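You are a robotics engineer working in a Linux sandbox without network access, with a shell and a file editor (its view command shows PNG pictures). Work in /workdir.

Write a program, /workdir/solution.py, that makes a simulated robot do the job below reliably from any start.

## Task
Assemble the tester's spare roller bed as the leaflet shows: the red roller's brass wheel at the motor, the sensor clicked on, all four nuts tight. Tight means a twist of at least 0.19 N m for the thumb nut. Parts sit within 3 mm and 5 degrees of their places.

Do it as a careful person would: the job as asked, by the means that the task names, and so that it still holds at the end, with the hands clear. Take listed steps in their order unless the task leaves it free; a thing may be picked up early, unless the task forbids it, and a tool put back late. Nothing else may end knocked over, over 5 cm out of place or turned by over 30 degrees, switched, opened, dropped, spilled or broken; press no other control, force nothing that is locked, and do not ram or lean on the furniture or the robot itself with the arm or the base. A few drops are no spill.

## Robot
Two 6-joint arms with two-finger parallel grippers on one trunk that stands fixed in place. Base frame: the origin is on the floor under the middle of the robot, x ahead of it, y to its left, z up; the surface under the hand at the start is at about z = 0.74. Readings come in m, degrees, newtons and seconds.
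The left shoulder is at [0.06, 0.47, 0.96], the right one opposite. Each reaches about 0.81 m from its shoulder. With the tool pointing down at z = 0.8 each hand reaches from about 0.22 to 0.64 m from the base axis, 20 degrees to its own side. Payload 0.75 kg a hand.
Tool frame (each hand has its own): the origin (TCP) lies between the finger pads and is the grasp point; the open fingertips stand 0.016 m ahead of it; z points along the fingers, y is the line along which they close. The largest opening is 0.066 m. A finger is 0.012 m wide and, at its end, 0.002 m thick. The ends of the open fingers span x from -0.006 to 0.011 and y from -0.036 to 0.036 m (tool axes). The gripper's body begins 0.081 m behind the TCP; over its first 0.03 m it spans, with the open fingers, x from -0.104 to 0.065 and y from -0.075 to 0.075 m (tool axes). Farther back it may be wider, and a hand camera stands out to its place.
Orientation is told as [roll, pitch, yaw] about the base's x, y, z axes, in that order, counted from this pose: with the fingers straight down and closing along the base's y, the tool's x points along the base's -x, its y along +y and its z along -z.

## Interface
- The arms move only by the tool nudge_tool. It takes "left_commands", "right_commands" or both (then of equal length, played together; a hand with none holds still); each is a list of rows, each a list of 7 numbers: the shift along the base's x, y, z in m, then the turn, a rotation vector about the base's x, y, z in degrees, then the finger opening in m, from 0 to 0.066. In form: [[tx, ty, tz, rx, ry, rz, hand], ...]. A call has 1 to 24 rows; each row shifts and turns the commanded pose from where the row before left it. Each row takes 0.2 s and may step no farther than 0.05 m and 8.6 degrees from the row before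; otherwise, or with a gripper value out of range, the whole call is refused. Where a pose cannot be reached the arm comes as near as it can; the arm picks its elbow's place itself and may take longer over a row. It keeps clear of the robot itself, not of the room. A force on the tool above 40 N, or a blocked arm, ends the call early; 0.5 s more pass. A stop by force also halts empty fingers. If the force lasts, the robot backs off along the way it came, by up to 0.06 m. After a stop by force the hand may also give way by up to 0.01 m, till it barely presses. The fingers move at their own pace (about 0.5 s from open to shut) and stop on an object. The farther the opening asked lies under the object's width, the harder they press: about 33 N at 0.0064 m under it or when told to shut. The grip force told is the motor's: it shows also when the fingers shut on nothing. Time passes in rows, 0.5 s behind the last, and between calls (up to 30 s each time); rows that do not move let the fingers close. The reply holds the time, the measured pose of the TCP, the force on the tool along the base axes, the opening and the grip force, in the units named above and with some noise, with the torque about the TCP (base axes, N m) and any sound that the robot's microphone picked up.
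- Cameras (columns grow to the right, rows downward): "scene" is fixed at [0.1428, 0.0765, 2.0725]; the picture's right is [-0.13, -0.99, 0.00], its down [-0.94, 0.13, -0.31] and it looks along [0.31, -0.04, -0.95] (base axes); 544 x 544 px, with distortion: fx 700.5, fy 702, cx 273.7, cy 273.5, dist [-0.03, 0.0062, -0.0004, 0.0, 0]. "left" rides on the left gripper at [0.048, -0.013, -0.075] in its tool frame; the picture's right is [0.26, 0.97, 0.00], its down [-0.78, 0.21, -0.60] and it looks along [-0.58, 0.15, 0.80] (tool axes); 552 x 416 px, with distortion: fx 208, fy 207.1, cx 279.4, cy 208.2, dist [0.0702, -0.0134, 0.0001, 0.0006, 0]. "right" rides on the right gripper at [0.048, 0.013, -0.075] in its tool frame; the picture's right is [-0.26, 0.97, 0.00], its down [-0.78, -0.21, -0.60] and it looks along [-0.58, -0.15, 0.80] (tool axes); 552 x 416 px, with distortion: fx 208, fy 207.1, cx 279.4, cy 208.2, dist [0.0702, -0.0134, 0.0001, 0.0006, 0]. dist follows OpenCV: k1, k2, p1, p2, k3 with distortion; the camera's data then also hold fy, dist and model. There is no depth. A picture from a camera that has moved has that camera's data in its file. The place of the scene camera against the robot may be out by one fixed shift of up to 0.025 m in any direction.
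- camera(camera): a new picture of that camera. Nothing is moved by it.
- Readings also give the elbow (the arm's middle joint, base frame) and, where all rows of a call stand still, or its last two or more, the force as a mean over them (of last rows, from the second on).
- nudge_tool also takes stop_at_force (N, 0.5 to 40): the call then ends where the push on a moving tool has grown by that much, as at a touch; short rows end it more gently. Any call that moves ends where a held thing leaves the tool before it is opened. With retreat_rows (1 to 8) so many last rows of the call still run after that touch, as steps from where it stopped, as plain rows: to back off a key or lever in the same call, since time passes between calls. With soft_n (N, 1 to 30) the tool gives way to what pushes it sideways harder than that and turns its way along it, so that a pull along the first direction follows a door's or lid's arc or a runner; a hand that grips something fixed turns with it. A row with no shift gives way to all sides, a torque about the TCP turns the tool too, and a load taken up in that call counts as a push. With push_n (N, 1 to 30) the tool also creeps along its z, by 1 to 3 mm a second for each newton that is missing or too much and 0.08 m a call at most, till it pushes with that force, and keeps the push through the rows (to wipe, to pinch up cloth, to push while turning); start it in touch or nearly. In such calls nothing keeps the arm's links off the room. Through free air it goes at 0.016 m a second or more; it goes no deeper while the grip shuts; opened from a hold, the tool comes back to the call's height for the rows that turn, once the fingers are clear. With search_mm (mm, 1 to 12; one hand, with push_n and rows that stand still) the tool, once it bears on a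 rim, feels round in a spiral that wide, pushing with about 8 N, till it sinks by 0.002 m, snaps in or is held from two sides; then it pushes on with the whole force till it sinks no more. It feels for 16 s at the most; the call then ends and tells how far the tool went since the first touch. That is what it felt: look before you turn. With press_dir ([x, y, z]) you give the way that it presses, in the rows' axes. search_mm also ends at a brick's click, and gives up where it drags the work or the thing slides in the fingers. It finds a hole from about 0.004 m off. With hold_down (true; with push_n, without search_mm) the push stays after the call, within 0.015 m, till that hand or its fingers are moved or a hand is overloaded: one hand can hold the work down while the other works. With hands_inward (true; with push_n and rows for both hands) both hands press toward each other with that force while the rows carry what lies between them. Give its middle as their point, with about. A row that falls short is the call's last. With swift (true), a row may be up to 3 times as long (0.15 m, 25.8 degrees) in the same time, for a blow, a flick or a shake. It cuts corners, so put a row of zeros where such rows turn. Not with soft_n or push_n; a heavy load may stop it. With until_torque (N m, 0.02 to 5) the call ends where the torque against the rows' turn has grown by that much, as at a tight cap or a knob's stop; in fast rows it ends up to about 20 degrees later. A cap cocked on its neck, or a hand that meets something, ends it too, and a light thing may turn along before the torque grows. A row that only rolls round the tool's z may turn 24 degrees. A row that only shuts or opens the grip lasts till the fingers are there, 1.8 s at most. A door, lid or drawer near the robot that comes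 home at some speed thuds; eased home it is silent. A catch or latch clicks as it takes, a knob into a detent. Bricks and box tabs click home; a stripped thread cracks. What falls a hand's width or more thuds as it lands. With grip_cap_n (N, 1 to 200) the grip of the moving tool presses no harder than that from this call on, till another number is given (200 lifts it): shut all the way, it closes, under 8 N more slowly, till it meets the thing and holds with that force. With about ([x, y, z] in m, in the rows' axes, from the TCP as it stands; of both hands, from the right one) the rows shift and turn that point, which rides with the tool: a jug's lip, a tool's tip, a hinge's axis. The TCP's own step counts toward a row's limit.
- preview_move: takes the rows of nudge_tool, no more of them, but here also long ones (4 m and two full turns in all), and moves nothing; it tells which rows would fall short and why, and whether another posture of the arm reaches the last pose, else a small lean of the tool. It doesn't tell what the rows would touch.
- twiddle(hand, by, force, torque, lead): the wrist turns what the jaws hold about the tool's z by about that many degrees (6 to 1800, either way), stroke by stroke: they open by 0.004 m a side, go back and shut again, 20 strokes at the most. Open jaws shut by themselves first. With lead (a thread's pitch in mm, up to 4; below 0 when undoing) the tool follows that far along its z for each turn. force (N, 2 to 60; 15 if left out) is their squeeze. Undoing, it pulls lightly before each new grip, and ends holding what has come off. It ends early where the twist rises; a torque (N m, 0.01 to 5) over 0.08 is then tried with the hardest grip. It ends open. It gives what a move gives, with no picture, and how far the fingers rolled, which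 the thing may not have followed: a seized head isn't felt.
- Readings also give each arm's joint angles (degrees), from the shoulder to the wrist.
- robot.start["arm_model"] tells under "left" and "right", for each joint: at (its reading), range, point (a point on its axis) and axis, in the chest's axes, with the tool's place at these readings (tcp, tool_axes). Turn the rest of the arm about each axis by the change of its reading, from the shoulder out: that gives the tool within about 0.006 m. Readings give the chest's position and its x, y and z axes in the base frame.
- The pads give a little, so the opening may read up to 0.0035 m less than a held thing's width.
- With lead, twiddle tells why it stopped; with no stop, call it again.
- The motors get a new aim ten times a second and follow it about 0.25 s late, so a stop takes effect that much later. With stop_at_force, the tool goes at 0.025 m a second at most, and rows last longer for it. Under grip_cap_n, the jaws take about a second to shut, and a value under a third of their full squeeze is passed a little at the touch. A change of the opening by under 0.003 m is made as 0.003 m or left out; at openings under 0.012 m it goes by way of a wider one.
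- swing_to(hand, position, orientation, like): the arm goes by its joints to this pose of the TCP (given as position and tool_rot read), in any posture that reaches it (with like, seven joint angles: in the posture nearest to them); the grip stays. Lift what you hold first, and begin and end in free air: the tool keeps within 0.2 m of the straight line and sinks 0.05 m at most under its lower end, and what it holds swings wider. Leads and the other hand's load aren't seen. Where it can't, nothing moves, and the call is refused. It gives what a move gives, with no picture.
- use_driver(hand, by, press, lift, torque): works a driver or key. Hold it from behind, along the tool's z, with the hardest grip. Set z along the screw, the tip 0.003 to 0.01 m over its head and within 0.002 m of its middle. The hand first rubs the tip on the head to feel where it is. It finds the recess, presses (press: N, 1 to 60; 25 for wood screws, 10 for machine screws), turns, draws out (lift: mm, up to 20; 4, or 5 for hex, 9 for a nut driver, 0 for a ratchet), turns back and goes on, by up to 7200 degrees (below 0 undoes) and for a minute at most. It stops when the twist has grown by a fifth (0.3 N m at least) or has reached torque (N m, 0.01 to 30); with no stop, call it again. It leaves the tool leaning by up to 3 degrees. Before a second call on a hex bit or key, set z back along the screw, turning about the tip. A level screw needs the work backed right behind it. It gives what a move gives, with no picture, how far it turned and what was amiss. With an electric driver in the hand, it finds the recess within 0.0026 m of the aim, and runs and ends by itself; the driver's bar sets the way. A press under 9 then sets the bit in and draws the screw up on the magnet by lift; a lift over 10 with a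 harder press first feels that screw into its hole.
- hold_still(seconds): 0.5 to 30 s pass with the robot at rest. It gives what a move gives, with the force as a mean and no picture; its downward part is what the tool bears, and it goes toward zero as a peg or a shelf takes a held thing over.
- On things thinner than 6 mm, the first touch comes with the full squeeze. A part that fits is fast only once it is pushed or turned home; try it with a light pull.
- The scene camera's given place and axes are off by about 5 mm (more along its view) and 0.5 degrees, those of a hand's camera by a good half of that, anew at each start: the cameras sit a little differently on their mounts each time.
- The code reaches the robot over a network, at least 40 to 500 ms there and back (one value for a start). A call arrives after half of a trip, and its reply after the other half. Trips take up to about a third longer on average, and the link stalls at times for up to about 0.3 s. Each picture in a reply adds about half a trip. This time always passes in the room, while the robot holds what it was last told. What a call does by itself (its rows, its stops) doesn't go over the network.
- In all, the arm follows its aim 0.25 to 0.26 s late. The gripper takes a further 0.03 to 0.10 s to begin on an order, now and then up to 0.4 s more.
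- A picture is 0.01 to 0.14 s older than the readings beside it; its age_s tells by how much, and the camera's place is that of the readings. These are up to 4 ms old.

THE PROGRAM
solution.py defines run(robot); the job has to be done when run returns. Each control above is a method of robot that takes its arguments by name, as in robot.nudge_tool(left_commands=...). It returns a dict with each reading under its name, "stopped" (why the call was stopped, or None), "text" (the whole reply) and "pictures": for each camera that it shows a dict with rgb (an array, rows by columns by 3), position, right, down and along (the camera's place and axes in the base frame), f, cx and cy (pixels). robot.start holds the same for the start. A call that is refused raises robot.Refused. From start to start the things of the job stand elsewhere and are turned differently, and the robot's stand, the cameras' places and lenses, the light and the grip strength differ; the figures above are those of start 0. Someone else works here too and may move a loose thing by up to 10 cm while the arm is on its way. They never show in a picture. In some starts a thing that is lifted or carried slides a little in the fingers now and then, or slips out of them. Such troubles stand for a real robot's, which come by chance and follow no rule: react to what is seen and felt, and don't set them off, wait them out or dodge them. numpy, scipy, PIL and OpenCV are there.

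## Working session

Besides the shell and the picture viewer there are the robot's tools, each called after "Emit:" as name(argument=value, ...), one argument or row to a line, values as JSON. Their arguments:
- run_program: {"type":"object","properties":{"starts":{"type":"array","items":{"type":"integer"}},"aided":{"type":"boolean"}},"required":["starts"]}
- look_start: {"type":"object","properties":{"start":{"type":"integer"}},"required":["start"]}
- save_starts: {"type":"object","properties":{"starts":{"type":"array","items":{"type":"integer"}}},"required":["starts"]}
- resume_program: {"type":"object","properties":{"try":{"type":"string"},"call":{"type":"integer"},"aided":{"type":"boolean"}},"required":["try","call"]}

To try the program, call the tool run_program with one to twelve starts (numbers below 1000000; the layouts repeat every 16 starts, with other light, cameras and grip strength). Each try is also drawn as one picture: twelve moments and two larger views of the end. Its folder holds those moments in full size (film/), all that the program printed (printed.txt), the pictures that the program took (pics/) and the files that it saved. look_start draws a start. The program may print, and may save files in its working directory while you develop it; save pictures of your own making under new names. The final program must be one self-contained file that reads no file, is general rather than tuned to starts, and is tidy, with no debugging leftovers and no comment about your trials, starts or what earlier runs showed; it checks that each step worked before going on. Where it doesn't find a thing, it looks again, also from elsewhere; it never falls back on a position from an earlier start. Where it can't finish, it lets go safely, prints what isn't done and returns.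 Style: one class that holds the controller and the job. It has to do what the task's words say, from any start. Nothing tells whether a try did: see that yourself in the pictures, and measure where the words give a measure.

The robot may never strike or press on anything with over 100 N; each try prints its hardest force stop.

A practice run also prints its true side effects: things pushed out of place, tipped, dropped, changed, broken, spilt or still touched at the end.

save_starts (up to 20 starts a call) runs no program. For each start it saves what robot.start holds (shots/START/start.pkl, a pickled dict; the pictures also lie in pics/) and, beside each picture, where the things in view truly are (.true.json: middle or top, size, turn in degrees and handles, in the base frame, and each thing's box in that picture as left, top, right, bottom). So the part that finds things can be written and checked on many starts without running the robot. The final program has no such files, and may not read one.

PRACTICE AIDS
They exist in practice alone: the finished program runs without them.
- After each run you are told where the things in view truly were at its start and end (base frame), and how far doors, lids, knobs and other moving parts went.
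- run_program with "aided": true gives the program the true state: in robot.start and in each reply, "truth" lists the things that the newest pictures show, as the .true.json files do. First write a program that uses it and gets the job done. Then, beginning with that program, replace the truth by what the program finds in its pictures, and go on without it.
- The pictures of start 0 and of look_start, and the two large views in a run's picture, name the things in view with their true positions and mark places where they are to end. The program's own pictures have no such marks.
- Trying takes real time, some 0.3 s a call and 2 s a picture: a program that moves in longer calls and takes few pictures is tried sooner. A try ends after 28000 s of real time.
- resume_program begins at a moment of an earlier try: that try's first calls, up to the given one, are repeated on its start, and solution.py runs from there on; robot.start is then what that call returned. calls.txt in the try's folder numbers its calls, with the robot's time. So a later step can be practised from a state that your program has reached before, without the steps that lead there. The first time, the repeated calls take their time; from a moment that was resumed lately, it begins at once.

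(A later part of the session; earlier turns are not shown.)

```bash
cd /workdir; wc -l src/*; cat src/a_geometry* src/b_models*
```

```text
  113 src/a_geometry.py
  165 src/b_models.py
  185 src/c_vision.py
  107 src/c_wide.py
  116 src/d_kinds.py
  312 src/m_robot.py
   58 src/m_seek.py
  135 src/n_pull.py
  269 src/o_handle.py
  137 src/p_nuts.py
 1597 total
"""Assembles the spare roller bed: sensor, four rollers, two clamp bars, four thumb nuts.

Parts are located by fitting their edges to the pictures. The bed's frame also serves as the
calibration target for both arms and the scene camera. Poses are 4 x 4 matrices in metres.
"""
from itertools import product
from types import SimpleNamespace as Record

import cv2
import numpy as np
from scipy.spatial import ConvexHull
from scipy.spatial.transform import Rotation

MM = 0.001
TABLE = 0.74
PLATE_TOP = TABLE + 13 * MM
REACH_AHEAD = 0.2, 0.71
DOWN = np.diag([-1.0, 1.0, -1.0])
UP = np.array([0.0, 0.0, 1.0])
FINGERTIPS = np.array([0.0, 0.0, 0.016])


# Poses

def pose(p=(0, 0, 0), R=None):
    T = np.eye(4)
    T[:3, 3] = p
    if R is not None:
        T[:3, :3] = R
    return T


def turn(vector):
    return cv2.Rodrigues(np.array(vector, float))[0]


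def yawed(angle):
    return turn([0, 0, angle])


def heading(v):
    return np.arctan2(v[1], v[0])


def wrap(angle, period=2 * np.pi):
    return (angle + period / 2) % period - period / 2


def unit(v):
    return v / (np.linalg.norm(v, axis=-1, keepdims=True) + 1e-15)


def squared_up(axes):
    """The rotation whose columns are nearest to these axes."""
    u, _, vt = np.linalg.svd(np.transpose(axes))
    return u @ vt


def inv(T):
    return pose(-T[:3, :3].T @ T[:3, 3], T[:3, :3].T)


def carry(T, points):
    return np.asarray(points, float) @ T[:3, :3].T + T[:3, 3]


def twist(x):
    return pose(x[:3], turn(x[3:]))


def untwist(T):
    return np.r_[T[:3, 3], Rotation.from_matrix(T[:3, :3]).as_rotvec()]


def gap(A, B):
    """The shift and the turn, in base axes, that lead from pose A to pose B."""
    return untwist(pose(B[:3, 3] - A[:3, 3], B[:3, :3] @ A[:3, :3].T))


def spread(mm, degrees, about=None):
    """Covariance of a pose that is uncertain along and about the axes of `about`."""
    sigma = np.r_[np.broadcast_to(mm, 3) * MM, np.radians(np.broadcast_to(degrees, 3))]
    A = np.eye(6)
    if about is not None:
        A[:3, :3] = A[3:, 3:] = about[:3, :3]
        A[:3, 3:] = np.cross(about[:3, 3], about[:3, :3].T).T
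    return A @ np.diag(sigma ** 2) @ A.T


def forward(arm, q):
    """The tool's pose and Jacobian at joint angles q."""
    R, t, axes, points = np.eye(3), np.zeros(3), [], []
    for axis, point, angle in zip(arm.axes, arm.points, q - arm.zero):
        axes.append(R @ axis)
        points.append(R @ point + t)
        R = R @ turn(axis * angle)
        t = points[-1] - R @ point
    T = pose(t, R) @ arm.home
    return T, np.vstack([np.cross(axes, T[:3, 3] - points).T, np.transpose(axes)])


def inverse(arm, goal, q):
    """The joint angles next to q that bring the tool to the goal."""
    for _ in range(30):
        T, J = forward(arm, q)
        error = gap(T, goal)
        if np.abs(error).max() < 1e-6:
            break
        step = np.linalg.solve(J.T @ J + 1e-6 * np.eye(6), J.T @ error)
        q = q + step * min(1, 0.4 / np.abs(step).max())
    return q


# Shapes, given in millimetres: edge samples to match, and convex solids that hide them

def new_shape(step):
    return Record(step=step, points=[], tangents=[], rods=[], solids=[])


def between(a, b, count):
    return a + np.outer((np.arange(count) + 0.5) / count, b - a)


def add_line(shape, a, b):
    a, b = np.array(a, float), np.array(b, float)
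    count = max(1, round(np.linalg.norm(b - a) / shape.step))
    shape.points += list(between(a, b, count))
    shape.tangents += [unit(b - a)] * count


def add_prism(shape, outline, depth):
    near = np.array(outline, float)
    far = near + depth
    for i in range(len(near)):
        add_line(shape, near[i - 1], near[i])
        add_line(shape, far[i - 1], far[i])
        add_line(shape, near[i], far[i])


def add_box(shape, xs, ys, zs):
    add_prism(shape, [(xs[i], ys[j], zs[0]) for i, j in ((0, 0), (1, 0), (1, 1), (0, 1))],
              (0, 0, zs[1] - zs[0]))
    shape.solids.append(list(product(xs, ys, zs)))


def circle(centre, axis, radius, count):
    u = unit(np.cross(axis, (1.0, 0, 0)))
    angles = 2 * np.pi * (np.arange(count) + 0.5) / count
    spokes = np.outer(np.cos(angles), u) + np.outer(np.sin(angles), np.cross(axis, u))
    return centre + radius * spokes, np.cross(axis, spokes)


def add_circle(shape, centre, radius, axis=UP):
    points, tangents = circle(centre, axis, radius, max(16, int(2 * np.pi * radius / shape.step)))
    shape.points += list(points)
    shape.tangents += list(tangents)


def add_rod(shape, a, b, radius):
    a, b = np.array(a, float), np.array(b, float)
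    axis = unit(b - a)
    for end in (a, b):
        add_circle(shape, end, radius, axis)
    count = max(2, int(np.linalg.norm(b - a) / shape.step))
    shape.rods.append((between(a, b, count) * MM, axis, radius * MM))
    shape.solids.append(np.vstack([circle(end, axis, radius, 12)[0] for end in (a, b)]))


def with_planes(shape):
    faces = [np.unique(ConvexHull(solid).equations.round(7), axis=0) for solid in shape.solids]
    most = max(map(len, faces))
    shape.planes = np.array([f[np.arange(most) % len(f)] for f in faces], np.float32)
    return shape


def finished(shape):
    shape.points, shape.tangents = np.array(shape.points) * MM, np.array(shape.tangents)
    shape.solids = [np.array(solid) * MM for solid in shape.solids]
    return with_planes(shape)


def joined(placed):
    """One shape made of finished shapes, each at its pose."""
    return with_planes(Record(
        points=np.vstack([carry(T, shape.points) for shape, T in placed]),
        tangents=np.vstack([shape.tangents @ T[:3, :3].T for shape, T in placed]),
        rods=[(carry(T, spine), T[:3, :3] @ axis, radius)
              for shape, T in placed for spine, axis, radius in shape.rods],
        solids=[carry(T, solid) for shape, T in placed for solid in shape.solids]))


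RAIL_Y, RAIL_TOP, STUD_X, STUD_TOP, AXLE_Z = 61, 27, 98, 47, 18.7
NOTCHES = (-67, -33, 33, 67)
SENSOR_HEIGHT, BAR_HEIGHT, NUT_HEIGHT, THREAD_PITCH = 23.3, 11.6, 15, 1.25


def frame_shape():
    """Origin on the plate under the sensor's peg; the motor is at -x on the +y side."""
    shape = new_shape(3)
    add_box(shape, (-113.7, 113.7), (-77, 113.7), (-11, 0))
    sides = [-110] + [x + s * 8.45 for x in NOTCHES for s in (-1, 1)] + [110]
    teeth = [[(a, 10.6), (a, 25.2), (a + 1.4, RAIL_TOP), (b - 1.4, RAIL_TOP), (b, 25.2), (b, 10.6)]
             for a, b in zip(sides[::2], sides[1::2])]
    foot = [(sides[-1], 0), (sides[0], 0)]
    for y in (-RAIL_Y, RAIL_Y):
        add_prism(shape, [(x, y - 8, z) for x, z in foot + sum(teeth, [])[1:-1]], (0, 16, 0))
        for outline in teeth + [foot + [teeth[0][0], teeth[-1][-1]]]:
            shape.solids.append([(x, y + s, z) for x, z in outline for s in (-8, 8)])
        for x in (-STUD_X, STUD_X):
            add_rod(shape, (x, y, RAIL_TOP), (x, y, STUD_TOP - 0.9), 3.75)
            add_circle(shape, (x, y, STUD_TOP + 0.1), 2.95)
    add_box(shape, (-3.9, 3.9), (-7, 7), (0, 6.1))
    add_box(shape, (-3, 3), (-6, 6), (6.1, 8))
    add_rod(shape, (-86.2, 82.9, 19), (-86.2, 110.9, 19), 11.8)
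    add_rod(shape, (-86.2, 71.8, 19), (-86.2, 80.2, 19), 5.3)
    return finished(shape)


def sensor_shape():
    """Origin in the middle of the top."""
    shape = new_shape(2)
    add_box(shape, (-9.7, 9.7), (-14.8, 14.8), (-SENSOR_HEIGHT, 0))
    for y in (-7, 7):
        add_circle(shape, (0, y, 0.55), 3.25)
    return finished(shape)


def roller_shape(wheel):
    """Origin in the middle of the body, the axis along y, the brass wheel at +y."""
    shape = new_shape(3)
    add_rod(shape, (0, -51.3, 0), (0, 51.3, 0), 9.95)
    for s in (-1, 1):
        add_rod(shape, (0, s * 55.05, 0), (0, s * 62.8, 0), 7.9)
    if wheel:
        add_rod(shape, (0, 71.8, 0), (0, 79.6, 0), 12.1)
    return finished(shape)


def bar_shape():
    """Origin in the middle of the top, the length along x."""
    shape = new_shape(4)
    add_box(shape, (-109.9, 109.9), (-8, 8), (-BAR_HEIGHT, 0))
    for x in (-STUD_X, STUD_X):
        add_circle(shape, (x, 0, 0), 4.55)
    return finished(shape)


def nut_shape():
    """Origin in the middle of the top; the narrow collar is underneath."""
    shape = new_shape(2)
    add_rod(shape, (0, 0, -10), (0, 0, 0), 12.6)
    add_rod(shape, (0, 0, -NUT_HEIGHT), (0, 0, -10), 8)
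    add_circle(shape, (0, 0, 0), 4.15)
    return finished(shape)


def finger_shape(opening):
    """Both fingers in the tool's frame."""
    tip, heel = (9.1, 0.4, 17), (-0.7, 0, 15.8)
    bend, root, back = (-10.4, 2.7, -10.8), (-22.8, 6.1, -45.3), (18.2, 23.6, -31.5)
    apex, kink, corner = (2.5, 2.05, -1.5), (9.8, 5.4, -37), (-16.9, 7.3, -55.6)
    edges = ((tip, heel), (heel, bend), (bend, root), (tip, back), (apex, kink), (apex, corner),
             ((2, 7.5, -55.6), corner))
    wedge = [tip, heel, bend, root, back, (18, 5, -31.5), (-24, 7, -58), (-10, 24, -31.5)]
    knuckle = [(x, y, z) for x, z in ((18, -31), (24, -37), (26, -46), (22, -54), (0, -50))
               for y in (6, 28)]
    base = list(product((-24, 18), (7, 30), (-56, -72)))
    shape = new_shape(2.5)
    for side in (-1, 1):
        def placed(points):
            return (np.array(points) + (0, opening / MM / 2, 0)) * (1, side, 1)
        for edge in edges:
            a, b = placed(edge)
            add_line(shape, a, a + (b - a) * (0.8 if edge[1] is back else 1))
        shape.solids += [placed(solid) for solid in (wedge, knuckle, base)]
    return finished(shape)
```

```bash
cd /workdir; cat src/c_vision* src/c_wide*
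```

```text
# Fitting a shape's edges to a picture

def make_view(picture):
    rgb = np.asarray(picture["rgb"])
    axes = [picture[name] for name in ("right", "down", "along")]
    return Record(
        T=pose(picture["position"], squared_up(axes)), rgb=rgb,
        image=cv2.GaussianBlur(np.sqrt(rgb.astype(np.float32) / 255 + 0.02), (0, 0), 0.6),
        focus=np.array([picture["f"], picture.get("fy", picture["f"])]),
        centre=np.array([picture["cx"], picture["cy"]]),
        distortion=picture.get("dist", (0, 0, 0, 0, 0)), free=np.ones(rgb.shape[:2], bool))


def project(view, points):
    depth = np.maximum(points[..., 2], MM)
    x, y = points[..., 0] / depth, points[..., 1] / depth
    r = np.minimum(x * x + y * y, 3.3)
    k1, k2, p1, p2, k3 = view.distortion
    gain = 1 + r * (k1 + r * (k2 + r * k3))
    bent = [x * gain + 2 * p1 * x * y + p2 * (r + 2 * x * x),
            y * gain + p1 * (r + 2 * y * y) + 2 * p2 * x * y]
    return np.stack(bent, -1) * view.focus + view.centre


def sample(image, pixels):
    pixels = pixels.astype(np.float32)
    return cv2.remap(image, pixels[..., 0], pixels[..., 1], cv2.INTER_LINEAR,
                     borderMode=cv2.BORDER_REPLICATE)


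def is_free(view, pixels):
    height, width = view.free.shape
    u, v = np.moveaxis(np.rint(np.clip(pixels, 0, (width - 1, height - 1))).astype(int), -1, 0)
    return (u > 2) & (u < width - 3) & (v > 2) & (v < height - 3) & view.free[v, u]


def cover(view, shape, T):
    """Marks what a shape hides in the view, so that nothing is matched there."""
    mask = np.zeros(view.free.shape, np.uint8)
    for solid in shape.solids:
        corners = carry(T, solid)
        points = np.vstack([corners, ((corners[:, None] + corners) / 2).reshape(-1, 3)])
        pixels = project(view, points[points[:, 2] > 5 * MM]).clip(-2000, 2000)
        if len(pixels) > 2:
            cv2.fillConvexPoly(mask, cv2.convexHull(np.rint(pixels).astype(np.int32)), 1)
    view.free = view.free & (cv2.dilate(mask, np.ones((7, 7), np.uint8)) == 0)


def hidden(shape, eye, points):
    """Which points lie behind one of the shape's solids, seen from the eye."""
    normals, offsets = shape.planes[..., :3].reshape(-1, 3), shape.planes[..., 3].ravel() + 1e-4
    a = normals @ eye.astype(np.float32) + offsets
    b = points.astype(np.float32) @ normals.T + offsets
    with np.errstate(divide="ignore", invalid="ignore"):
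        t = a / (a - b)
    size = (len(points),) + shape.planes.shape[:2]
    enter = np.where(a > 0, np.where(b > 0, 2, t), 0).reshape(size).max(2)
    leave = np.where((a <= 0) & (b > 0), t, 1).reshape(size).min(2)
    return (enter < leave).any(1)


def visible_edges(shape, T, others=()):
    """Edge samples of a shape at T in the camera; `others` are shapes in its own frame."""
    eye = inv(T)[:3, 3]
    points, tangents = [shape.points], [shape.tangents]
    for spine, axis, radius in shape.rods:
        sight = eye - spine[0]
        sight -= axis * (sight @ axis)
        ratio = radius / max(np.linalg.norm(sight), radius)
        if ratio < 0.8:
            side = np.cross(axis, unit(sight)) * np.sqrt(1 - ratio ** 2)
            points += [spine + radius * (unit(sight) * ratio + s * side) for s in (-1, 1)]
            tangents.append(np.tile(axis, (2 * len(spine), 1)))
    points, tangents = np.concatenate(points), np.concatenate(tangents)
    for other, place in [(shape, pose()), *others]:
        back = inv(place)
        seen = ~hidden(other, carry(back, eye), carry(back, points))
        points, tangents = points[seen], tangents[seen]
    return points, tangents


def in_picture(view, T, points, tangents):
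    """The samples that show in the view, with their pixels and edge normals."""
    ahead = carry(T, points)
    pixels = project(view, ahead)
    along = project(view, ahead + 1e-4 * tangents @ T[:3, :3].T) - pixels
    long_enough = np.linalg.norm(along, axis=1) * ahead[:, 2] > 0.2e-4 * view.focus[0]
    shown = is_free(view, pixels) & (ahead[:, 2] > 0.015) & long_enough
    return points[shown], pixels[shown], unit(along[shown])[:, ::-1] * (-1, 1)


def match_edges(view, pixels, normals, sigma):
    """For each sample, the offset of the likeliest edge along its normal, and its weight."""
    reach = np.ceil(2.5 * sigma) + 2
    steps = np.arange(-reach, reach + 0.1, 0.5)
    lines = pixels[:, None] + normals[:, None] * steps[:, None]
    along = (normals[:, ::-1] * (1, -1))[:, None]
    profile = sum(sample(view.image, lines + k * along) for k in (-1, 0, 1)) / 3
    slope = np.linalg.norm(profile[:, 2:] - profile[:, :-2], axis=2)
    a, b, c = slope[:, :-2], slope[:, 1:-1], slope[:, 2:]
    offset = steps[2:-2] + 0.25 * (a - c) / np.minimum(a - 2 * b + c, -1e-9)
    weight = ((b >= a) & (b > c)) * b * b / (b * b + 0.025 ** 2)
    weight = weight * np.exp(-0.5 * (offset / sigma) ** 2)
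    best = np.arange(len(pixels)), weight.argmax(1)
    return offset[best], weight[best]


def refine(view, shape, T, guess, doubt, others=(), sigmas=(3, 2, 1.5, 1, 0.7, 0.7)):
    """Pulls the pose T onto the nearest edges, held back by the guess and its covariance."""
    prior = np.linalg.inv(doubt)
    for i, sigma in enumerate(sigmas):
        if i % 2 == 0:
            edges = visible_edges(shape, T, others)
        points, pixels, normals = in_picture(view, T, *edges)
        if len(points) < 10:
            return Record(T=T, information=0 * prior, score=0, support=0)
        offset, weight = match_edges(view, pixels, normals, sigma)
        moved = project(view, carry(T, points[:, None] + 1e-5 * np.eye(3))) - pixels[:, None]
        slope = np.einsum("nkj,nj->nk", moved, normals) * 1e5
        J = np.c_[slope, np.cross(points, slope)]
        weighted = J.T * weight / (2 * sigma) ** 2
        pull = weighted @ offset - prior @ untwist(inv(guess) @ T)
        T = T @ twist(np.linalg.solve(weighted @ J + prior, pull))
    return Record(T=T, information=weighted @ J, score=weight.mean(), support=weight.sum())


def evidence(fit):
    """Edges found less edges missed: compares fits that show different amounts of a shape."""
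    return fit.support * (1 - 0.33 / max(fit.score, 0.01))


def edge_maps(image, free, blur, floor=0.025):
    """Edge strength in eight directions, widened by `blur` pixels."""
    gx, gy = (cv2.Sobel(image, cv2.CV_32F, k, 1 - k, scale=1 / 8) for k in (1, 0))
    xx, yy, xy = (gx * gx).sum(2), (gy * gy).sum(2), (gx * gy).sum(2)
    strength = (xx + yy) / (xx + yy + floor ** 2) * free
    double_angle = np.arctan2(2 * xy, xx - yy)
    maps = []
    for k in range(8):
        edges = (strength * np.exp(4 * np.cos(double_angle - k * np.pi / 4) - 4)).astype(np.float32)
        edges = cv2.dilate(edges, np.ones((blur // 2 * 2 + 1,) * 2, np.uint8))
        edges = cv2.GaussianBlur(edges, (0, 0), blur / 2)
        maps.append(edges - 0.7 * cv2.GaussianBlur(edges, (0, 0), 3 * blur))
    return np.array(maps)


def direction_of(normals):
    return np.rint(heading(normals.T) * 8 / np.pi).astype(int) % 8


def search(view, shape, guess, doubt, others=(), keep=5):
    """The best fit of a shape among poses drawn around the guess."""
    random = np.random.default_rng(0)
    points, _, normals = in_picture(view, guess, *visible_edges(shape, guess, others))
    fits = [refine(view, shape, guess, guess, doubt, others)]
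    if len(points) < 10:
        return fits[0]
    chosen = random.permutation(len(points))[:250]
    points, directions = points[chosen], direction_of(normals[chosen])
    maps, root = edge_maps(view.image, view.free, 4), np.linalg.cholesky(doubt)

    def rate(draws):
        x = draws @ root.T
        turned = points @ Rotation.from_rotvec(x[:, 3:]).as_matrix().transpose(0, 2, 1)
        pixels = project(view, carry(guess, turned + x[:, None, :3]))
        at = np.rint(pixels.clip(0, np.subtract(view.free.shape[::-1], 1))).astype(int)
        return maps[directions, at[..., 1], at[..., 0]].mean(1) - 0.002 * (draws ** 2).sum(1)

    draws = random.normal(size=(3000, 6)) * 1.2
    for scatter, best in ((0.3, 60), (0.12, 30)):
        draws = draws[np.argsort(-rate(draws))[:best]]
        brood = draws[:, None] + random.normal(size=(best, 40, 6)) * scatter
        brood[:, 0] = draws
        draws = brood[np.arange(best), rate(brood.reshape(-1, 6)).reshape(best, 40).argmax(1)]
    tried = [project(view, carry(fits[0].T, points))]
    for draw in draws[np.argsort(-rate(draws))]:
        T = guess @ twist(root @ draw)
        pixels = project(view, carry(T, points))
        if len(fits) <= keep and all(np.abs(pixels - p).sum(1).mean() > 3 for p in tried):
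            tried.append(pixels)
            fits.append(refine(view, shape, T, guess, doubt, others))
    best = max(fits, key=lambda fit: fit.support * fit.score)
    return refine(view, shape, best.T, guess, doubt, others, sigmas=(1.5, 1, 1, 0.7, 0.7))


# Spotting things anywhere on the table, in a view laid flat on a grid

CELL = 2 * MM
GRID = np.stack(np.broadcast_arrays(np.arange(0.17, 0.8, CELL), np.arange(-0.62, 0.56, CELL)[:, None],
                                    TABLE + 0.016), -1)


def tints(view):
    """Red and blue against green, and brightness, as logarithms relative to the table's white."""
    red, green, blue = np.moveaxis(np.log(view.rgb.astype(np.float32) + 8), -1, 0)
    tint = np.stack([red - green, blue - green, (red + green + blue) / 3], -1)
    seen = tint[view.free]
    pale = (np.abs(seen[:, :2]).sum(1) < 0.5) & (seen[:, 2] >= np.median(seen[:, 2]))
    return tint - np.median(seen[pale] if pale.any() else seen, 0)


def flatten(view):
    pixels = project(view, carry(inv(view.T), GRID))
    free = is_free(view, pixels)
    return Record(edges=edge_maps(sample(view.image, pixels), free, 2), free=free,
                  tints=sample(tints(view), pixels))


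def outline_of(shape, count):
    """Points around the main solid as seen from above, and their normals, as complex numbers."""
    corners = shape.solids[0][:, :2].round(6)
    corners = corners[ConvexHull(corners).vertices] @ (1, 1j)
    sides = np.roll(corners, -1) - corners
    ends = np.cumsum(abs(sides))
    along = (np.arange(count) + 0.5) / count * ends[-1]
    i = np.searchsorted(ends, along)
    return corners[i] + sides[i] * (1 - (ends[i] - along) / abs(sides[i])), sides[i] * 1j


def likeness(flat, tint, tolerance):
    return np.exp(-0.5 * (((flat.tints - tint) / tolerance) ** 2).sum(-1)) * flat.free


def sweep(flat, kind, most):
    """The places where a kind's outline and colour match best: rows of score, x, y, yaw."""
    outline, normals = outline_of(kind.shape, 48)
    inner = outline.mean() + 0.7 * (outline[::2] - outline.mean())
    size, pad = flat.free.shape, 90
    maps = np.r_[flat.edges, [likeness(flat, *kind.tint)]].astype(np.float32)
    maps = np.pad(maps, ((0, 0), (pad, pad), (pad, pad)))
    best, best_yaw = np.zeros(size, np.float32), np.zeros(size)
    for yaw in np.arange(0, np.pi, min(0.2, 4.5 * MM / abs(outline).max())):
        channels = np.r_[np.rint((np.angle(normals) + yaw) * 8 / np.pi) % 8, [8] * len(inner)]
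        cells = (np.r_[outline, inner] - outline.mean()) * np.exp(1j * yaw) / CELL + pad * (1 + 1j)
        score = np.zeros(size, np.float32)
        for k, i, j in np.rint([channels, cells.imag, cells.real]).astype(int).T:
            score += maps[k, i:i + size[0], j:j + size[1]]
        best_yaw[score > best] = yaw
        best = np.maximum(best, score)
    best[(GRID[..., 0] < REACH_AHEAD[0]) | (GRID[..., 0] > REACH_AHEAD[1])] = 0
    places = []
    for _ in range(most):
        cell = np.unravel_index(best.argmax(), size)
        places.append((best[cell] / len(outline), *GRID[cell][:2], best_yaw[cell]))
        local = ((GRID - GRID[cell])[..., :2] @ (1, 1j)) * np.exp(-1j * best_yaw[cell])
        best[(abs(local.real) < 1.3 * np.ptp(outline.real) / 2 + 0.005)
             & (abs(local.imag) < 1.3 * np.ptp(outline.imag) / 2 + 0.005)] = 0
    return places


def runs_on(view, shape, T):
    """How clearly a shape's long edges go on past one of its ends, as a mat's or a table's do."""
    points, tangents = visible_edges(shape, T)
    scores = []
    for side in (-1, 1):
        end = (abs(tangents[:, 0]) > 0.9) & (side * points[:, 0] > 0.068)
        _, pixels, normals = in_picture(view, T, points[end] + (side * 0.05, 0, 0), tangents[end])
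        scores.append(match_edges(view, pixels, normals, 0.7)[1].mean() if len(pixels) else 0.3)
    return max(scores)


def spot(view, flat, kind, most):
    """The likeliest things of a kind in a view; a good one has a merit of 1.4 or more."""
    found = []
    for match, x, y, yaw in sweep(flat, kind, most):
        footing = pose((x, y, TABLE), yawed(yaw))
        fits = []
        for stance in kind.stances + kind.tumbles:
            T = inv(view.T) @ footing @ stance
            fits.append(refine(view, kind.shape, T, T, spread(3, tilt_of(kind, stance))))
        fit = max(fits[:len(kind.stances)], key=lambda fit: fit.score)
        merit = match + max(fit.score, max(fit.score for fit in fits) - 0.05)
        if kind is BAR:
            merit += 0.1 - runs_on(view, kind.shape, fit.T) / 2
        found.append(Record(kind=kind, footing=footing, T=view.T @ fit.T, merit=merit))
    return found


def tray_points(flat):
    """Points along the rims of the yellow trays, and others that mark the ground they cover."""
    def morphed(mask, operation, size):
        return cv2.morphologyEx(mask.astype(np.uint8), operation, np.ones((size, size), np.uint8))

    yellow = morphed(likeness(flat, *TRAY_TINT) > 0.2, cv2.MORPH_CLOSE, 15)
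    yellow &= morphed(yellow | ~flat.free, cv2.MORPH_OPEN, 25)
    trays = np.zeros_like(yellow)
    for contour in cv2.findContours(yellow, cv2.RETR_EXTERNAL, cv2.CHAIN_APPROX_SIMPLE)[0]:
        cv2.fillConvexPoly(trays, cv2.convexHull(contour), 1)
    rims = trays * morphed(flat.free, cv2.MORPH_ERODE, 7) > morphed(trays, cv2.MORPH_ERODE, 3)
    return np.r_[GRID[rims][::2] - UP * 0.003, GRID[::8, ::8][trays[::8, ::8] > 0] - UP * 0.03]
```

```bash
cd /workdir; cat src/d_kinds* src/m_robot*
```

```text
# The kinds of part. A grip is the tool's pose in the part's frame: `grips` serve to fit the part,
# `rough_grips` only to lay it down elsewhere, in one of its `rests`, each of which has a cost.
# `stances` are the usual ways it lies and `tumbles` the rare ones, `alike` the turns that leave it
# the same. `tilt` and `spin` are the doubts (degrees) about its own axes and the vertical, and
# `lengthwise` how far (mm) a close view may correct it: a bar's ends don't show from close by.

def new_kind(name, shape, **traits):
    usual = dict(tumbles=[], rests=[(pose(), 0)], rough_grips=traits.get("grips"), spin=0, lengthwise=2)
    return Record(name=name, shape=shape, **{**usual, **traits})


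def tilt_of(kind, T):
    return np.maximum(kind.tilt, kind.spin * abs(T[2, :3]))


def laying_cost(kind, grip):
    """How awkward it is to lay a part down again from this grip."""
    leans = [(cost, (rest @ grip)[2, 2]) for rest, cost in kind.rests]
    return min((cost + 10 * (1 + down) for cost, down in leans if down < -0.55), default=np.inf)


def turned(yaw=0, pitch=0, roll=0):
    roll, pitch, yaw = np.radians([roll, pitch, yaw])
    return pose(R=yawed(yaw) @ turn((roll, 0, 0)) @ turn((0, pitch, 0)))


def grip_at(tips, yaw, pitch=0, roll=0):
    """The grip whose lower fingertip corner is at this height (mm); angles in degrees."""
    height = tips + 6 * abs(np.sin(np.radians(pitch)))
    return pose(UP * height * MM) @ turned(yaw, pitch, roll) @ pose((0, 0, 0.016), DOWN)


def lying(shape, T, height):
    """The turned pose T, centred over the origin and resting on a support this high (mm)."""
    main, everything = carry(T, shape.solids[0]), carry(T, np.vstack(shape.solids))
    return pose((*-main.mean(0)[:2], height * MM - everything[:, 2].min())) @ T


def width_in(shape, grip):
    return np.ptp(carry(inv(grip), shape.solids[0])[:, 1])


def grips_around(shape, yaws):
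    """Grips from all sides, with the fingertips a little past the middle of the shape."""
    middle = pose(shape.solids[0].mean(0))
    return [middle @ turned(yaw, pitch) @ grip_at(-2, 0) for yaw in yaws for pitch in range(-180, 180, 15)]


def frame_kind():
    shape = frame_shape()
    return new_kind("frame", shape, tint=((-0.26, 0.06, -0.5), (0.12, 0.1, 0.35)),
                    stances=[lying(shape, turned(yaw), 2) for yaw in (0, 180)], tilt=(0.5, 0.5, 2))


def sensor_kind():
    shape = sensor_shape()
    on_side = [turned(yaw, pitch=90) for yaw in (0, 180)]
    on_end = [turned(yaw, roll=90) for yaw in (0, 90, 180, 270)]
    grips = [grip_at(-15, yaw, pitch) for yaw in (90, -90) for pitch in range(-16, 17, 8)]
    return new_kind("sensor", shape, tint=((-0.27, 0.53, -0.53), (0.2, 0.2, 0.4)),
                    stances=[lying(shape, pose(), 2)], tilt=(1, 1, 1), spin=8,
                    tumbles=[lying(shape, T, 2) for T in (*on_side, *on_end, turned(roll=180))],
                    alike=[pose(), turned(180)], gape=16 * MM,
                    grips=grips, rough_grips=grips_around(shape, range(0, 360, 90)),
                    rests=[(pose(), 0)] + [(turned(roll=roll), 10) for roll in (-90, 90)])


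def roller_kind(name, wheel, tint):
    grips = [pose((0, 0.006 * wheel, 0)) @ grip_at(0, yaw, pitch, roll) @ pose((0, 0, 0.008))
             for yaw in (-90, 90) for pitch in range(-30, 31, 6) for roll in (-12, 0, 12)]
    stances = [pose(UP * 0.016) @ turned(yaw) for yaw in ((0, 180) if wheel else (0,))]
    alike = [turned(yaw, pitch) for yaw in ((0,) if wheel else (0, 180)) for pitch in range(-24, 25, 4)]
    return new_kind(name, roller_shape(wheel), tint=tint, stances=stances, tilt=(1.5, 0.01, 5),
                    alike=alike, gape=14 * MM, grips=grips)


def bar_kind():
    shape = bar_shape()
    on_edge = pose(UP * -BAR_HEIGHT / 2 * MM) @ turned(roll=90)
    leans = list(product((0, 180), range(-36, 37, 12), range(-24, 25, 6)))
    grips = [grip_at(-8.5, yaw, pitch) for yaw in (0, 180) for pitch in range(-30, 31, 6)]
    rough_grips = ([grip_at(-7.5, *lean) for lean in leans]
                   + [on_edge @ grip_at(-2, *lean) for lean in leans])
    rests = [(turned(roll=roll), cost) for roll, cost in ((0, 0), (-40, 0), (-140, 0), (-90, 12))]
    return new_kind("clamp bar", shape, tint=((-0.01, 0.06, -0.08), (0.08, 0.1, 0.4)),
                    stances=[lying(shape, pose(), 8), lying(shape, turned(roll=-90), 2)],
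                    tumbles=[lying(shape, turned(roll=roll), 8) for roll in (-13, 13)],
                    tilt=(0.5, 2, 3), lengthwise=0.6, alike=[pose(), turned(180)], gape=13 * MM,
                    grips=grips, rough_grips=rough_grips, rests=rests)


def nut_kind():
    shape, yaws = nut_shape(), range(0, 360, 15)
    on_side = [turned(yaw, roll=90) for yaw in yaws[::3]]
    grips = [grip_at(-11, yaw, pitch) for yaw in yaws for pitch in range(-32, 33, 8)]
    return new_kind("thumb nut", shape, tint=((0.18, -0.7, -0.4), (0.2, 0.3, 0.6)),
                    stances=[lying(shape, pose(), 2)], tilt=(1, 1, 0.01), spin=12,
                    tumbles=[lying(shape, T, 2) for T in (*on_side, turned(roll=180))],
                    alike=[turned(yaw) for yaw in yaws], gape=12 * MM,
                    grips=grips, rough_grips=grips + grips_around(shape, yaws[::2]),
                    rests=[(pose(), 0)] + [(turned(pitch=90) @ turned(yaw), 10) for yaw in yaws[::2]])


FRAME, SENSOR, BAR, NUT = frame_kind(), sensor_kind(), bar_kind(), nut_kind()
DRIVE_ROLLER = roller_kind("red roller", True, ((1, -0.07, -0.7), (0.25, 0.2, 0.4)))
IDLE_ROLLER = roller_kind("idle roller", False, ((0.02, 0.04, -1.1), (0.12, 0.12, 0.3)))
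TRAY_TINT = (0.16, -0.72, -0.35), (0.12, 0.2, 0.35)

STUDS = np.array([(x, y, STUD_TOP) for x in (-STUD_X, STUD_X) for y in (-RAIL_Y, RAIL_Y)]) * MM
LEAFLET = [(kind, pose(np.multiply(place, MM))) for kind, place in (
    (SENSOR, (0, 0, SENSOR_HEIGHT)),
    (DRIVE_ROLLER, (NOTCHES[0], 0, AXLE_Z)),
    *((IDLE_ROLLER, (x, 0, AXLE_Z)) for x in NOTCHES[1:]),
    *((BAR, (0, y, RAIL_TOP + BAR_HEIGHT)) for y in (RAIL_Y, -RAIL_Y)),
    *((NUT, stud / MM + UP * NUT_HEIGHT) for stud in STUDS))]

JOINTS = [0, 1, 3, 4, 5, 6]
EASY_RANGE = np.radians([[-165, -95, 10, -100, 20, -168], [165, 66, 165, 100, 118, 168]])
FRICTION_LEAD = 0.9 * np.radians([0.2, 0.83, 0.45, 0.13, 0.26, 0.22])
STIFFNESS = np.array([43, 265, 227, 10.4, 37, 10.4])
WRIST_BEHIND_TOOL, WRIST_REACH, ARM_LENGTH = 0.2, 0.59, 0.601
GRIPPER_BODY = [(x, y * s, -0.09) for x, y in ((0.065, 0.075), (-0.065, 0.075), (-0.104, 0.04))
                for s in (-1, 1)]
WAIST_LEAD = np.radians(5)
STAND_EDGE = 0.124, 0.8045
WIDE_OPEN = 0.066
FAIR_MERIT = 1.15
TRAVEL_HEIGHT = TABLE + 0.12
STROKE, SLOW_FROM, NUT_GAPE = 300, 2000, 0.037
SURE_TWIST, FULL_TWIST = 0.27, 0.36
SCENE, BED = slice(18, 24), slice(24, 27)
FELL_SHORT = "the arm can't get there"


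def stand_gap(T, opening):
    """The room between a hand, taken as six balls, and the edge of the robot's stand."""
    balls = np.array([(0, opening / 2 + 0.006, -0.032, 0.08), (0, opening / 2 + 0.002, -0.079, 0.098),
                      (-0.079, 0.038, -0.13, 0.077)])
    balls = np.r_[balls, balls * (1, -1, 1, 1)]
    beyond = (carry(T, balls[:, :3])[:, ::2] - STAND_EDGE).clip(0)
    return (np.linalg.norm(beyond, axis=1) - balls[:, 3]).min()


def frame_at(x, y, yaw):
    return pose((x, y, PLATE_TOP), yawed(yaw))


class Setback(Exception):
    """A step did not work out."""


class RollerBedJob:
    def __init__(self, robot):
        self.robot = robot
        self.left, self.right = self.arms = self.new_arm("left", 1), self.new_arm("right", -1)
        self.read(robot.start)
        for arm in self.arms:
            reading, arm.aim = forward(arm.model, arm.q)[0], arm.q
            arm.mount = inv(reading) @ make_view(robot.start["pictures"][arm.name]).T
            arm.told_mount = arm.mount
        # Per arm six joint offsets and a shift, the scene camera's error, the frame's x, y, yaw.
        self.state = np.zeros(27)
        arm_doubt = np.r_[np.radians([1, 1, 1, 2.5, 2.5, 2.5]), [4 * MM] * 3]
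        scene_doubt = np.r_[[15 * MM] * 3, np.radians([0.5] * 3)]
        self.doubt = np.diag(np.r_[arm_doubt, arm_doubt, scene_doubt, 1, 1, 1] ** 2)
        self.parts, self.fitted, self.misses, self.trays = [], [], [], np.zeros((0, 3))
        self.least_merit, self.attempt = FAIR_MERIT, 0

    def new_arm(self, name, side):
        told, chest = self.robot.start["arm_model"][name], self.robot.start["chest position"]
        model = Record(zero=np.radians(told["at"])[JOINTS], axes=unit(np.array(told["axis"]))[JOINTS],
                       points=np.add(told["point"], chest)[JOINTS],
                       limits=np.radians(np.add(told["range"], (1.5, -1.5)))[JOINTS].T,
                       home=pose(np.add(told["tcp"], chest), squared_up(told["tool_axes"])))
        first = 0 if side > 0 else 9
        return Record(name=name, side=side, model=model, shoulder=model.points[1], sag=np.zeros(6),
                      offsets=slice(first, first + 6), shift=slice(first + 6, first + 9),
                      opening=WIDE_OPEN, held=None, parked=False)

    # Where the hands truly are

    def read(self, reply):
        self.reply = reply
        for arm in self.arms:
            R = Rotation.from_euler("xyz", reply[arm.name + "_tool_rot"], degrees=True).as_matrix()
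            q = np.radians(reply[arm.name + "_joint angles"])[JOINTS]
            arm.q = inverse(arm.model, pose(reply[arm.name + "_position"], R @ DOWN), q)
            arm.width = reply[arm.name + "_grip_width"]

    def tool(self, arm, q=None, state=None):
        q, state = arm.q if q is None else q, self.state if state is None else state
        return pose(state[arm.shift]) @ forward(arm.model, q + state[arm.offsets])[0]

    def wrist_for(self, arm, goal):
        """The way from the shoulder to the wrist when the tool is at the goal."""
        return carry(goal, (0, 0, -WRIST_BEHIND_TOOL)) - self.state[arm.shift] - arm.shoulder

    def stretch(self, arm, goal):
        return np.linalg.norm(self.wrist_for(arm, goal))

    def joints_for(self, arm, goal, q=None):
        """The joint angles that bring the tool to the goal, or as near as the arm is long."""
        offsets, wrist = self.state[arm.offsets], self.wrist_for(arm, goal)
        if q is None:
            roll = wrap(heading(-goal[:3, 0]) - heading(wrist))
            q = np.array([-arm.side * heading(wrist), 0.25, 1.35, 0, 1.55, arm.side * roll])
        short = unit(wrist) * max(0, np.linalg.norm(wrist) - ARM_LENGTH)
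        return inverse(arm.model, pose(-self.state[arm.shift] - short) @ goal, q + offsets) - offsets

    def reaches(self, arm, goal, rises=(0,)):
        """Whether the tool can take this pose, raised by each of these heights."""
        if any(self.stretch(arm, pose(UP * rise) @ goal) > WRIST_REACH for rise in rises):
            return False
        q = self.joints_for(arm, goal)
        in_range = np.all((EASY_RANGE[0] < q) & (q < EASY_RANGE[1]))
        return in_range and stand_gap(forward(arm.model, q)[0], 0.04) > 4 * MM

    def awkwardness(self, arm, goal, rises):
        if not self.reaches(arm, goal, rises):
            return np.inf
        return (10 * (1 + goal[2, 2]) + 0.1 * self.joints_for(arm, goal)[5] ** 2
                + 50 * max(0, self.stretch(arm, goal) - 0.565)
                + 50 * max(0, 0.025 - stand_gap(goal, 0.03)))

    def leaning(self, arm, point, yaw=None, rises=(0,)):
        """The most upright pose at a point; by default the camera is on the shoulder's side."""
        outward = heading(point - arm.shoulder)
        upright = yawed(outward if yaw is None else yaw) @ DOWN
        for lean in np.radians(np.arange(0, 60, 2)):
            goal = pose(point, turn(yawed(outward) @ (0, -lean, 0)) @ upright)
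            if self.reaches(arm, goal, rises):
                return goal
        raise Setback("a place is out of reach")

    # Moving

    def allowed(self, arm, q, margin):
        """The aim q, moved off the robot's stand and into the joints' ranges."""
        T, opening = forward(arm.model, q)[0], max(arm.opening, arm.width)
        while stand_gap(T, opening) < margin:
            T[0, 3] += MM
        return inverse(arm.model, T, q).clip(*arm.model.limits)

    def rest(self, arm):
        """Aims the arm at where it is, which makes its commanded pose known again."""
        arm.aim = self.allowed(arm, arm.q + arm.sag, 2 * MM)
        T = forward(arm.model, arm.aim)[0]
        angles = Rotation.from_matrix(T[:3, :3] @ DOWN).as_euler("xyz", degrees=True)
        self.read(self.robot.swing_to(hand=arm.name, position=T[:3, 3].tolist(),
                                      orientation=angles.tolist(),
                                      like=self.reply[arm.name + "_joint angles"]))

    def send(self, aims, margin=0, most_turn=8.4, **options):
        """Plays joint aims, given by arm name; returns why they weren't all played, or None."""
        arms = [arm for arm in self.arms if arm.name in aims]
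        steps = []
        for arm in arms:
            path = [arm.aim] + [self.allowed(arm, q, margin) for q in aims[arm.name]]
            poses = [forward(arm.model, q)[0] for q in path]
            steps.append([gap(A, B) for A, B in zip(poses, poses[1:])])
            arm.aim, arm.parked = path[-1], False
        steps = np.array(steps)
        steps[..., 3:] = np.degrees(steps[..., 3:])
        lengths = np.linalg.norm(steps.reshape(len(arms), -1, 2, 3), axis=3) / (0.048, most_turn)
        pieces = lengths.max((0, 2)).astype(int) + 1
        steps = np.repeat(steps / pieces[:, None], pieces, axis=1)
        for first in range(0, steps.shape[1], 24):
            rows = {arm.name + "_commands": [[*row, arm.opening] for row in own.tolist()]
                    for arm, own in zip(arms, steps[:, first:first + 24])}
            self.read(self.robot.nudge_tool(**rows, **options))
            trouble = self.reply["stopped"] or ("short by" in self.reply["text"] and FELL_SHORT)
            if trouble:
                for arm in self.arms:
                    self.rest(arm)
                return trouble
        return None

    def route(self, arm, goal, q, step, count=1):
        """Joint angles along the straight way from q to the goal."""
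        start, end = self.tool(arm, q)[:3, 3], self.joints_for(arm, goal)
        if np.abs(gap(self.tool(arm, end), goal)).max() > 0.02:
            raise Setback("a place is out of reach")
        line = goal[:3, 3] - start
        count = max(count, int(max(np.linalg.norm(line) / step, np.abs(end - q).max() / 0.12)) + 1)
        path = []
        for t in np.arange(1, count + 1) / count:
            blend = q + t * (end - q)
            T = pose(start + t * line, self.tool(arm, blend)[:3, :3])
            path.append(self.joints_for(arm, T, blend))
        return path

    def aims_along(self, arm, path):
        """Aims that lead each joint through its friction and make up for its sag."""
        way = np.clip(np.diff([arm.q, *path], axis=0) * len(path) / np.radians(0.12), -1, 1)
        lead = way * FRICTION_LEAD
        return np.array([arm.q + lead[0], *(path + lead), path[-1] + lead[-1], path[-1]]) + arm.sag

    def move(self, arm, *goals, step=0.03, free=True):
        """Takes the tool through the goals; a move in free air also shows how the arm sags."""
        for margin in (0, 0.012, 0.035):
            path = [arm.q]
            for goal in goals:
                path += self.route(arm, goal, path[-1], step)
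            trouble = self.send({arm.name: self.aims_along(arm, path[1:])}, margin)
            if trouble != FELL_SHORT:
                break
        if trouble:
            raise Setback(trouble)
        if free:
            arm.sag = arm.sag + (arm.aim - arm.sag - arm.q) * (0.4 if len(path) < 5 else 0.7)

    def give(self, arm):
        """How far the joints' aims have to lead for each newton of downward push."""
        return -forward(arm.model, arm.q)[1][2] / STIFFNESS

    def press(self, arm, *newtons):
        """Bears straight down with each of these forces in turn, from where the tool is."""
        self.send({arm.name: arm.q + arm.sag + np.outer(newtons, self.give(arm))})

    def roll(self, arm, degrees, step=23, **options):
        """Turns the last joint alone, clockwise as seen from above; False if it was stopped."""
        angles = np.r_[np.linspace(0, degrees, int(abs(degrees) / step) + 2)[1:], degrees, degrees]
        aims = arm.aim - np.outer(np.radians(angles), arm.side * np.eye(6)[5])
        return not self.send({arm.name: aims}, most_turn=24, **options)

    def settle(self, arm, goal, within=1.5 * MM, tries=5):
        """Repeats a move until the tool rests close to the goal."""
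        for _ in range(tries):
            error = gap(self.tool(arm), goal)
            if np.linalg.norm(error * (1, 1, 0.5, 0.03, 0.03, 0.03)) < within:
                return
            self.move(arm, goal)

    def raised(self, arm, T, height):
        """The pose lifted to at least this height, and drawn in as far as the reach demands."""
        T = pose(UP * max(0, height - T[2, 3])) @ T
        inward = unit((arm.shoulder - T[:3, 3]) * (1, 1, 0))
        for distance in np.arange(0, 0.1, 0.004):
            if self.reaches(arm, pose(distance * inward) @ T):
                return pose(distance * inward) @ T
        return T

    def travel(self, arm, goal):
        here = self.tool(arm)
        self.move(arm, self.raised(arm, here, TRAVEL_HEIGHT), self.raised(arm, goal, TRAVEL_HEIGHT),
                  goal, step=0.04)

    def park(self, but=None):
        for arm in self.arms:
            if arm is not but and not arm.parked:
                self.travel(arm, self.leaning(arm, np.array([0.3, 0.48 * arm.side, 1.0])))
                arm.parked = True

    def grip(self, arm, opening, **options):
        arm.opening = opening
        rows = {arm.name + "_commands": [[0, 0, 0, 0, 0, 0, opening]] * 3}
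        self.read(self.robot.nudge_tool(**rows, **options))

    # Seeing

    def look(self, arm=None):
        """A view from a hand's camera, or else from the scene camera."""
        name = arm.name if arm else "scene"
        view = make_view(self.robot.camera(camera=name)["pictures"][name])
        view.arm, view.told = arm, view.T
        if arm:
            view.q = arm.q = inverse(arm.model, view.told @ inv(arm.told_mount), arm.q)
            cover(view, finger_shape(arm.width), inv(arm.mount))
        view.T = self.eye(view, self.state)
        if not arm:
            for other in self.arms:
                cover(view, self.bulk(other), inv(view.T))
        return view

    def bulk(self, arm):
        """An arm as three rough solids."""
        tool, cube = self.tool(arm), 0.04 * np.array(list(product((-1, 1), repeat=3)))
        elbow, wrist = self.reply[arm.name + "_elbow"], carry(tool, (0, 0, -WRIST_BEHIND_TOOL))
        hand = np.r_[GRIPPER_BODY, cube / 2, cube + (0.07, 0, -0.08)]
        return Record(solids=[np.r_[cube + arm.shoulder, cube + elbow], np.r_[cube + elbow, cube + wrist],
                              np.r_[cube + wrist, carry(tool, hand)]])

    def eye(self, view, state):
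        if view.arm:
            return self.tool(view.arm, view.q, state) @ view.arm.mount
        return pose(state[SCENE][:3]) @ view.told @ pose(R=turn(state[SCENE][3:]))

    def bed(self, state=None):
        return frame_at(*(self.state if state is None else state)[BED])

    def bed_shape(self):
        return joined([(FRAME.shape, pose())] + [(part.kind.shape, part.seat) for part in self.fitted])

    def find_fingers(self, arm):
        """Learns from the open fingers in its picture how the camera sits on the hand."""
        view = make_view(self.robot.camera(camera=arm.name)["pictures"][arm.name])
        fit = search(view, finger_shape(arm.width), inv(arm.told_mount), spread(3, 0.3))
        if fit.score > 0.65:
            arm.mount = inv(fit.T)
        return fit.score > 0.65

    def foresee(self, view, state):
        """The frame's pose in the view, how it depends on the state, and what the state misses."""
        T = inv(self.eye(view, state)) @ self.bed(state)
        slopes = [untwist(inv(T) @ inv(self.eye(view, x)) @ self.bed(x)) * 1e5
                  for x in state + 1e-5 * np.eye(len(state))]
        return T, np.transpose(slopes), spread(0.7, 0.2, about=inv(T))

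    def sight_frame(self, view):
        """Fits the frame in a view and corrects the state; returns its pose as seen, or None."""
        T, H, noise = self.foresee(view, self.state)
        held = view.arm and view.arm.held
        others = [(held.kind.shape, inv(view.arm.mount @ T) @ held.in_hand)] if held else []
        fit = search(view, self.bed_shape(), T, H @ self.doubt @ H.T + noise, others)
        if fit.score < 0.42 or fit.support < 40:
            return None
        noise = noise + np.linalg.inv(fit.information + np.eye(6))
        state = self.state
        for _ in range(3):
            T, H, _ = self.foresee(view, state)
            gain = self.doubt @ H.T @ np.linalg.inv(H @ self.doubt @ H.T + noise)
            state = self.state + gain @ (untwist(inv(T) @ fit.T) + H @ (state - self.state))
        self.state, self.doubt = state, self.doubt - gain @ H @ self.doubt
        view.T = self.eye(view, state)
        return view.T @ fit.T

    def loosen_frame(self, mm, degrees):
        self.doubt[BED, BED] += np.diag([mm * MM, mm * MM, np.radians(degrees)]) ** 2
```

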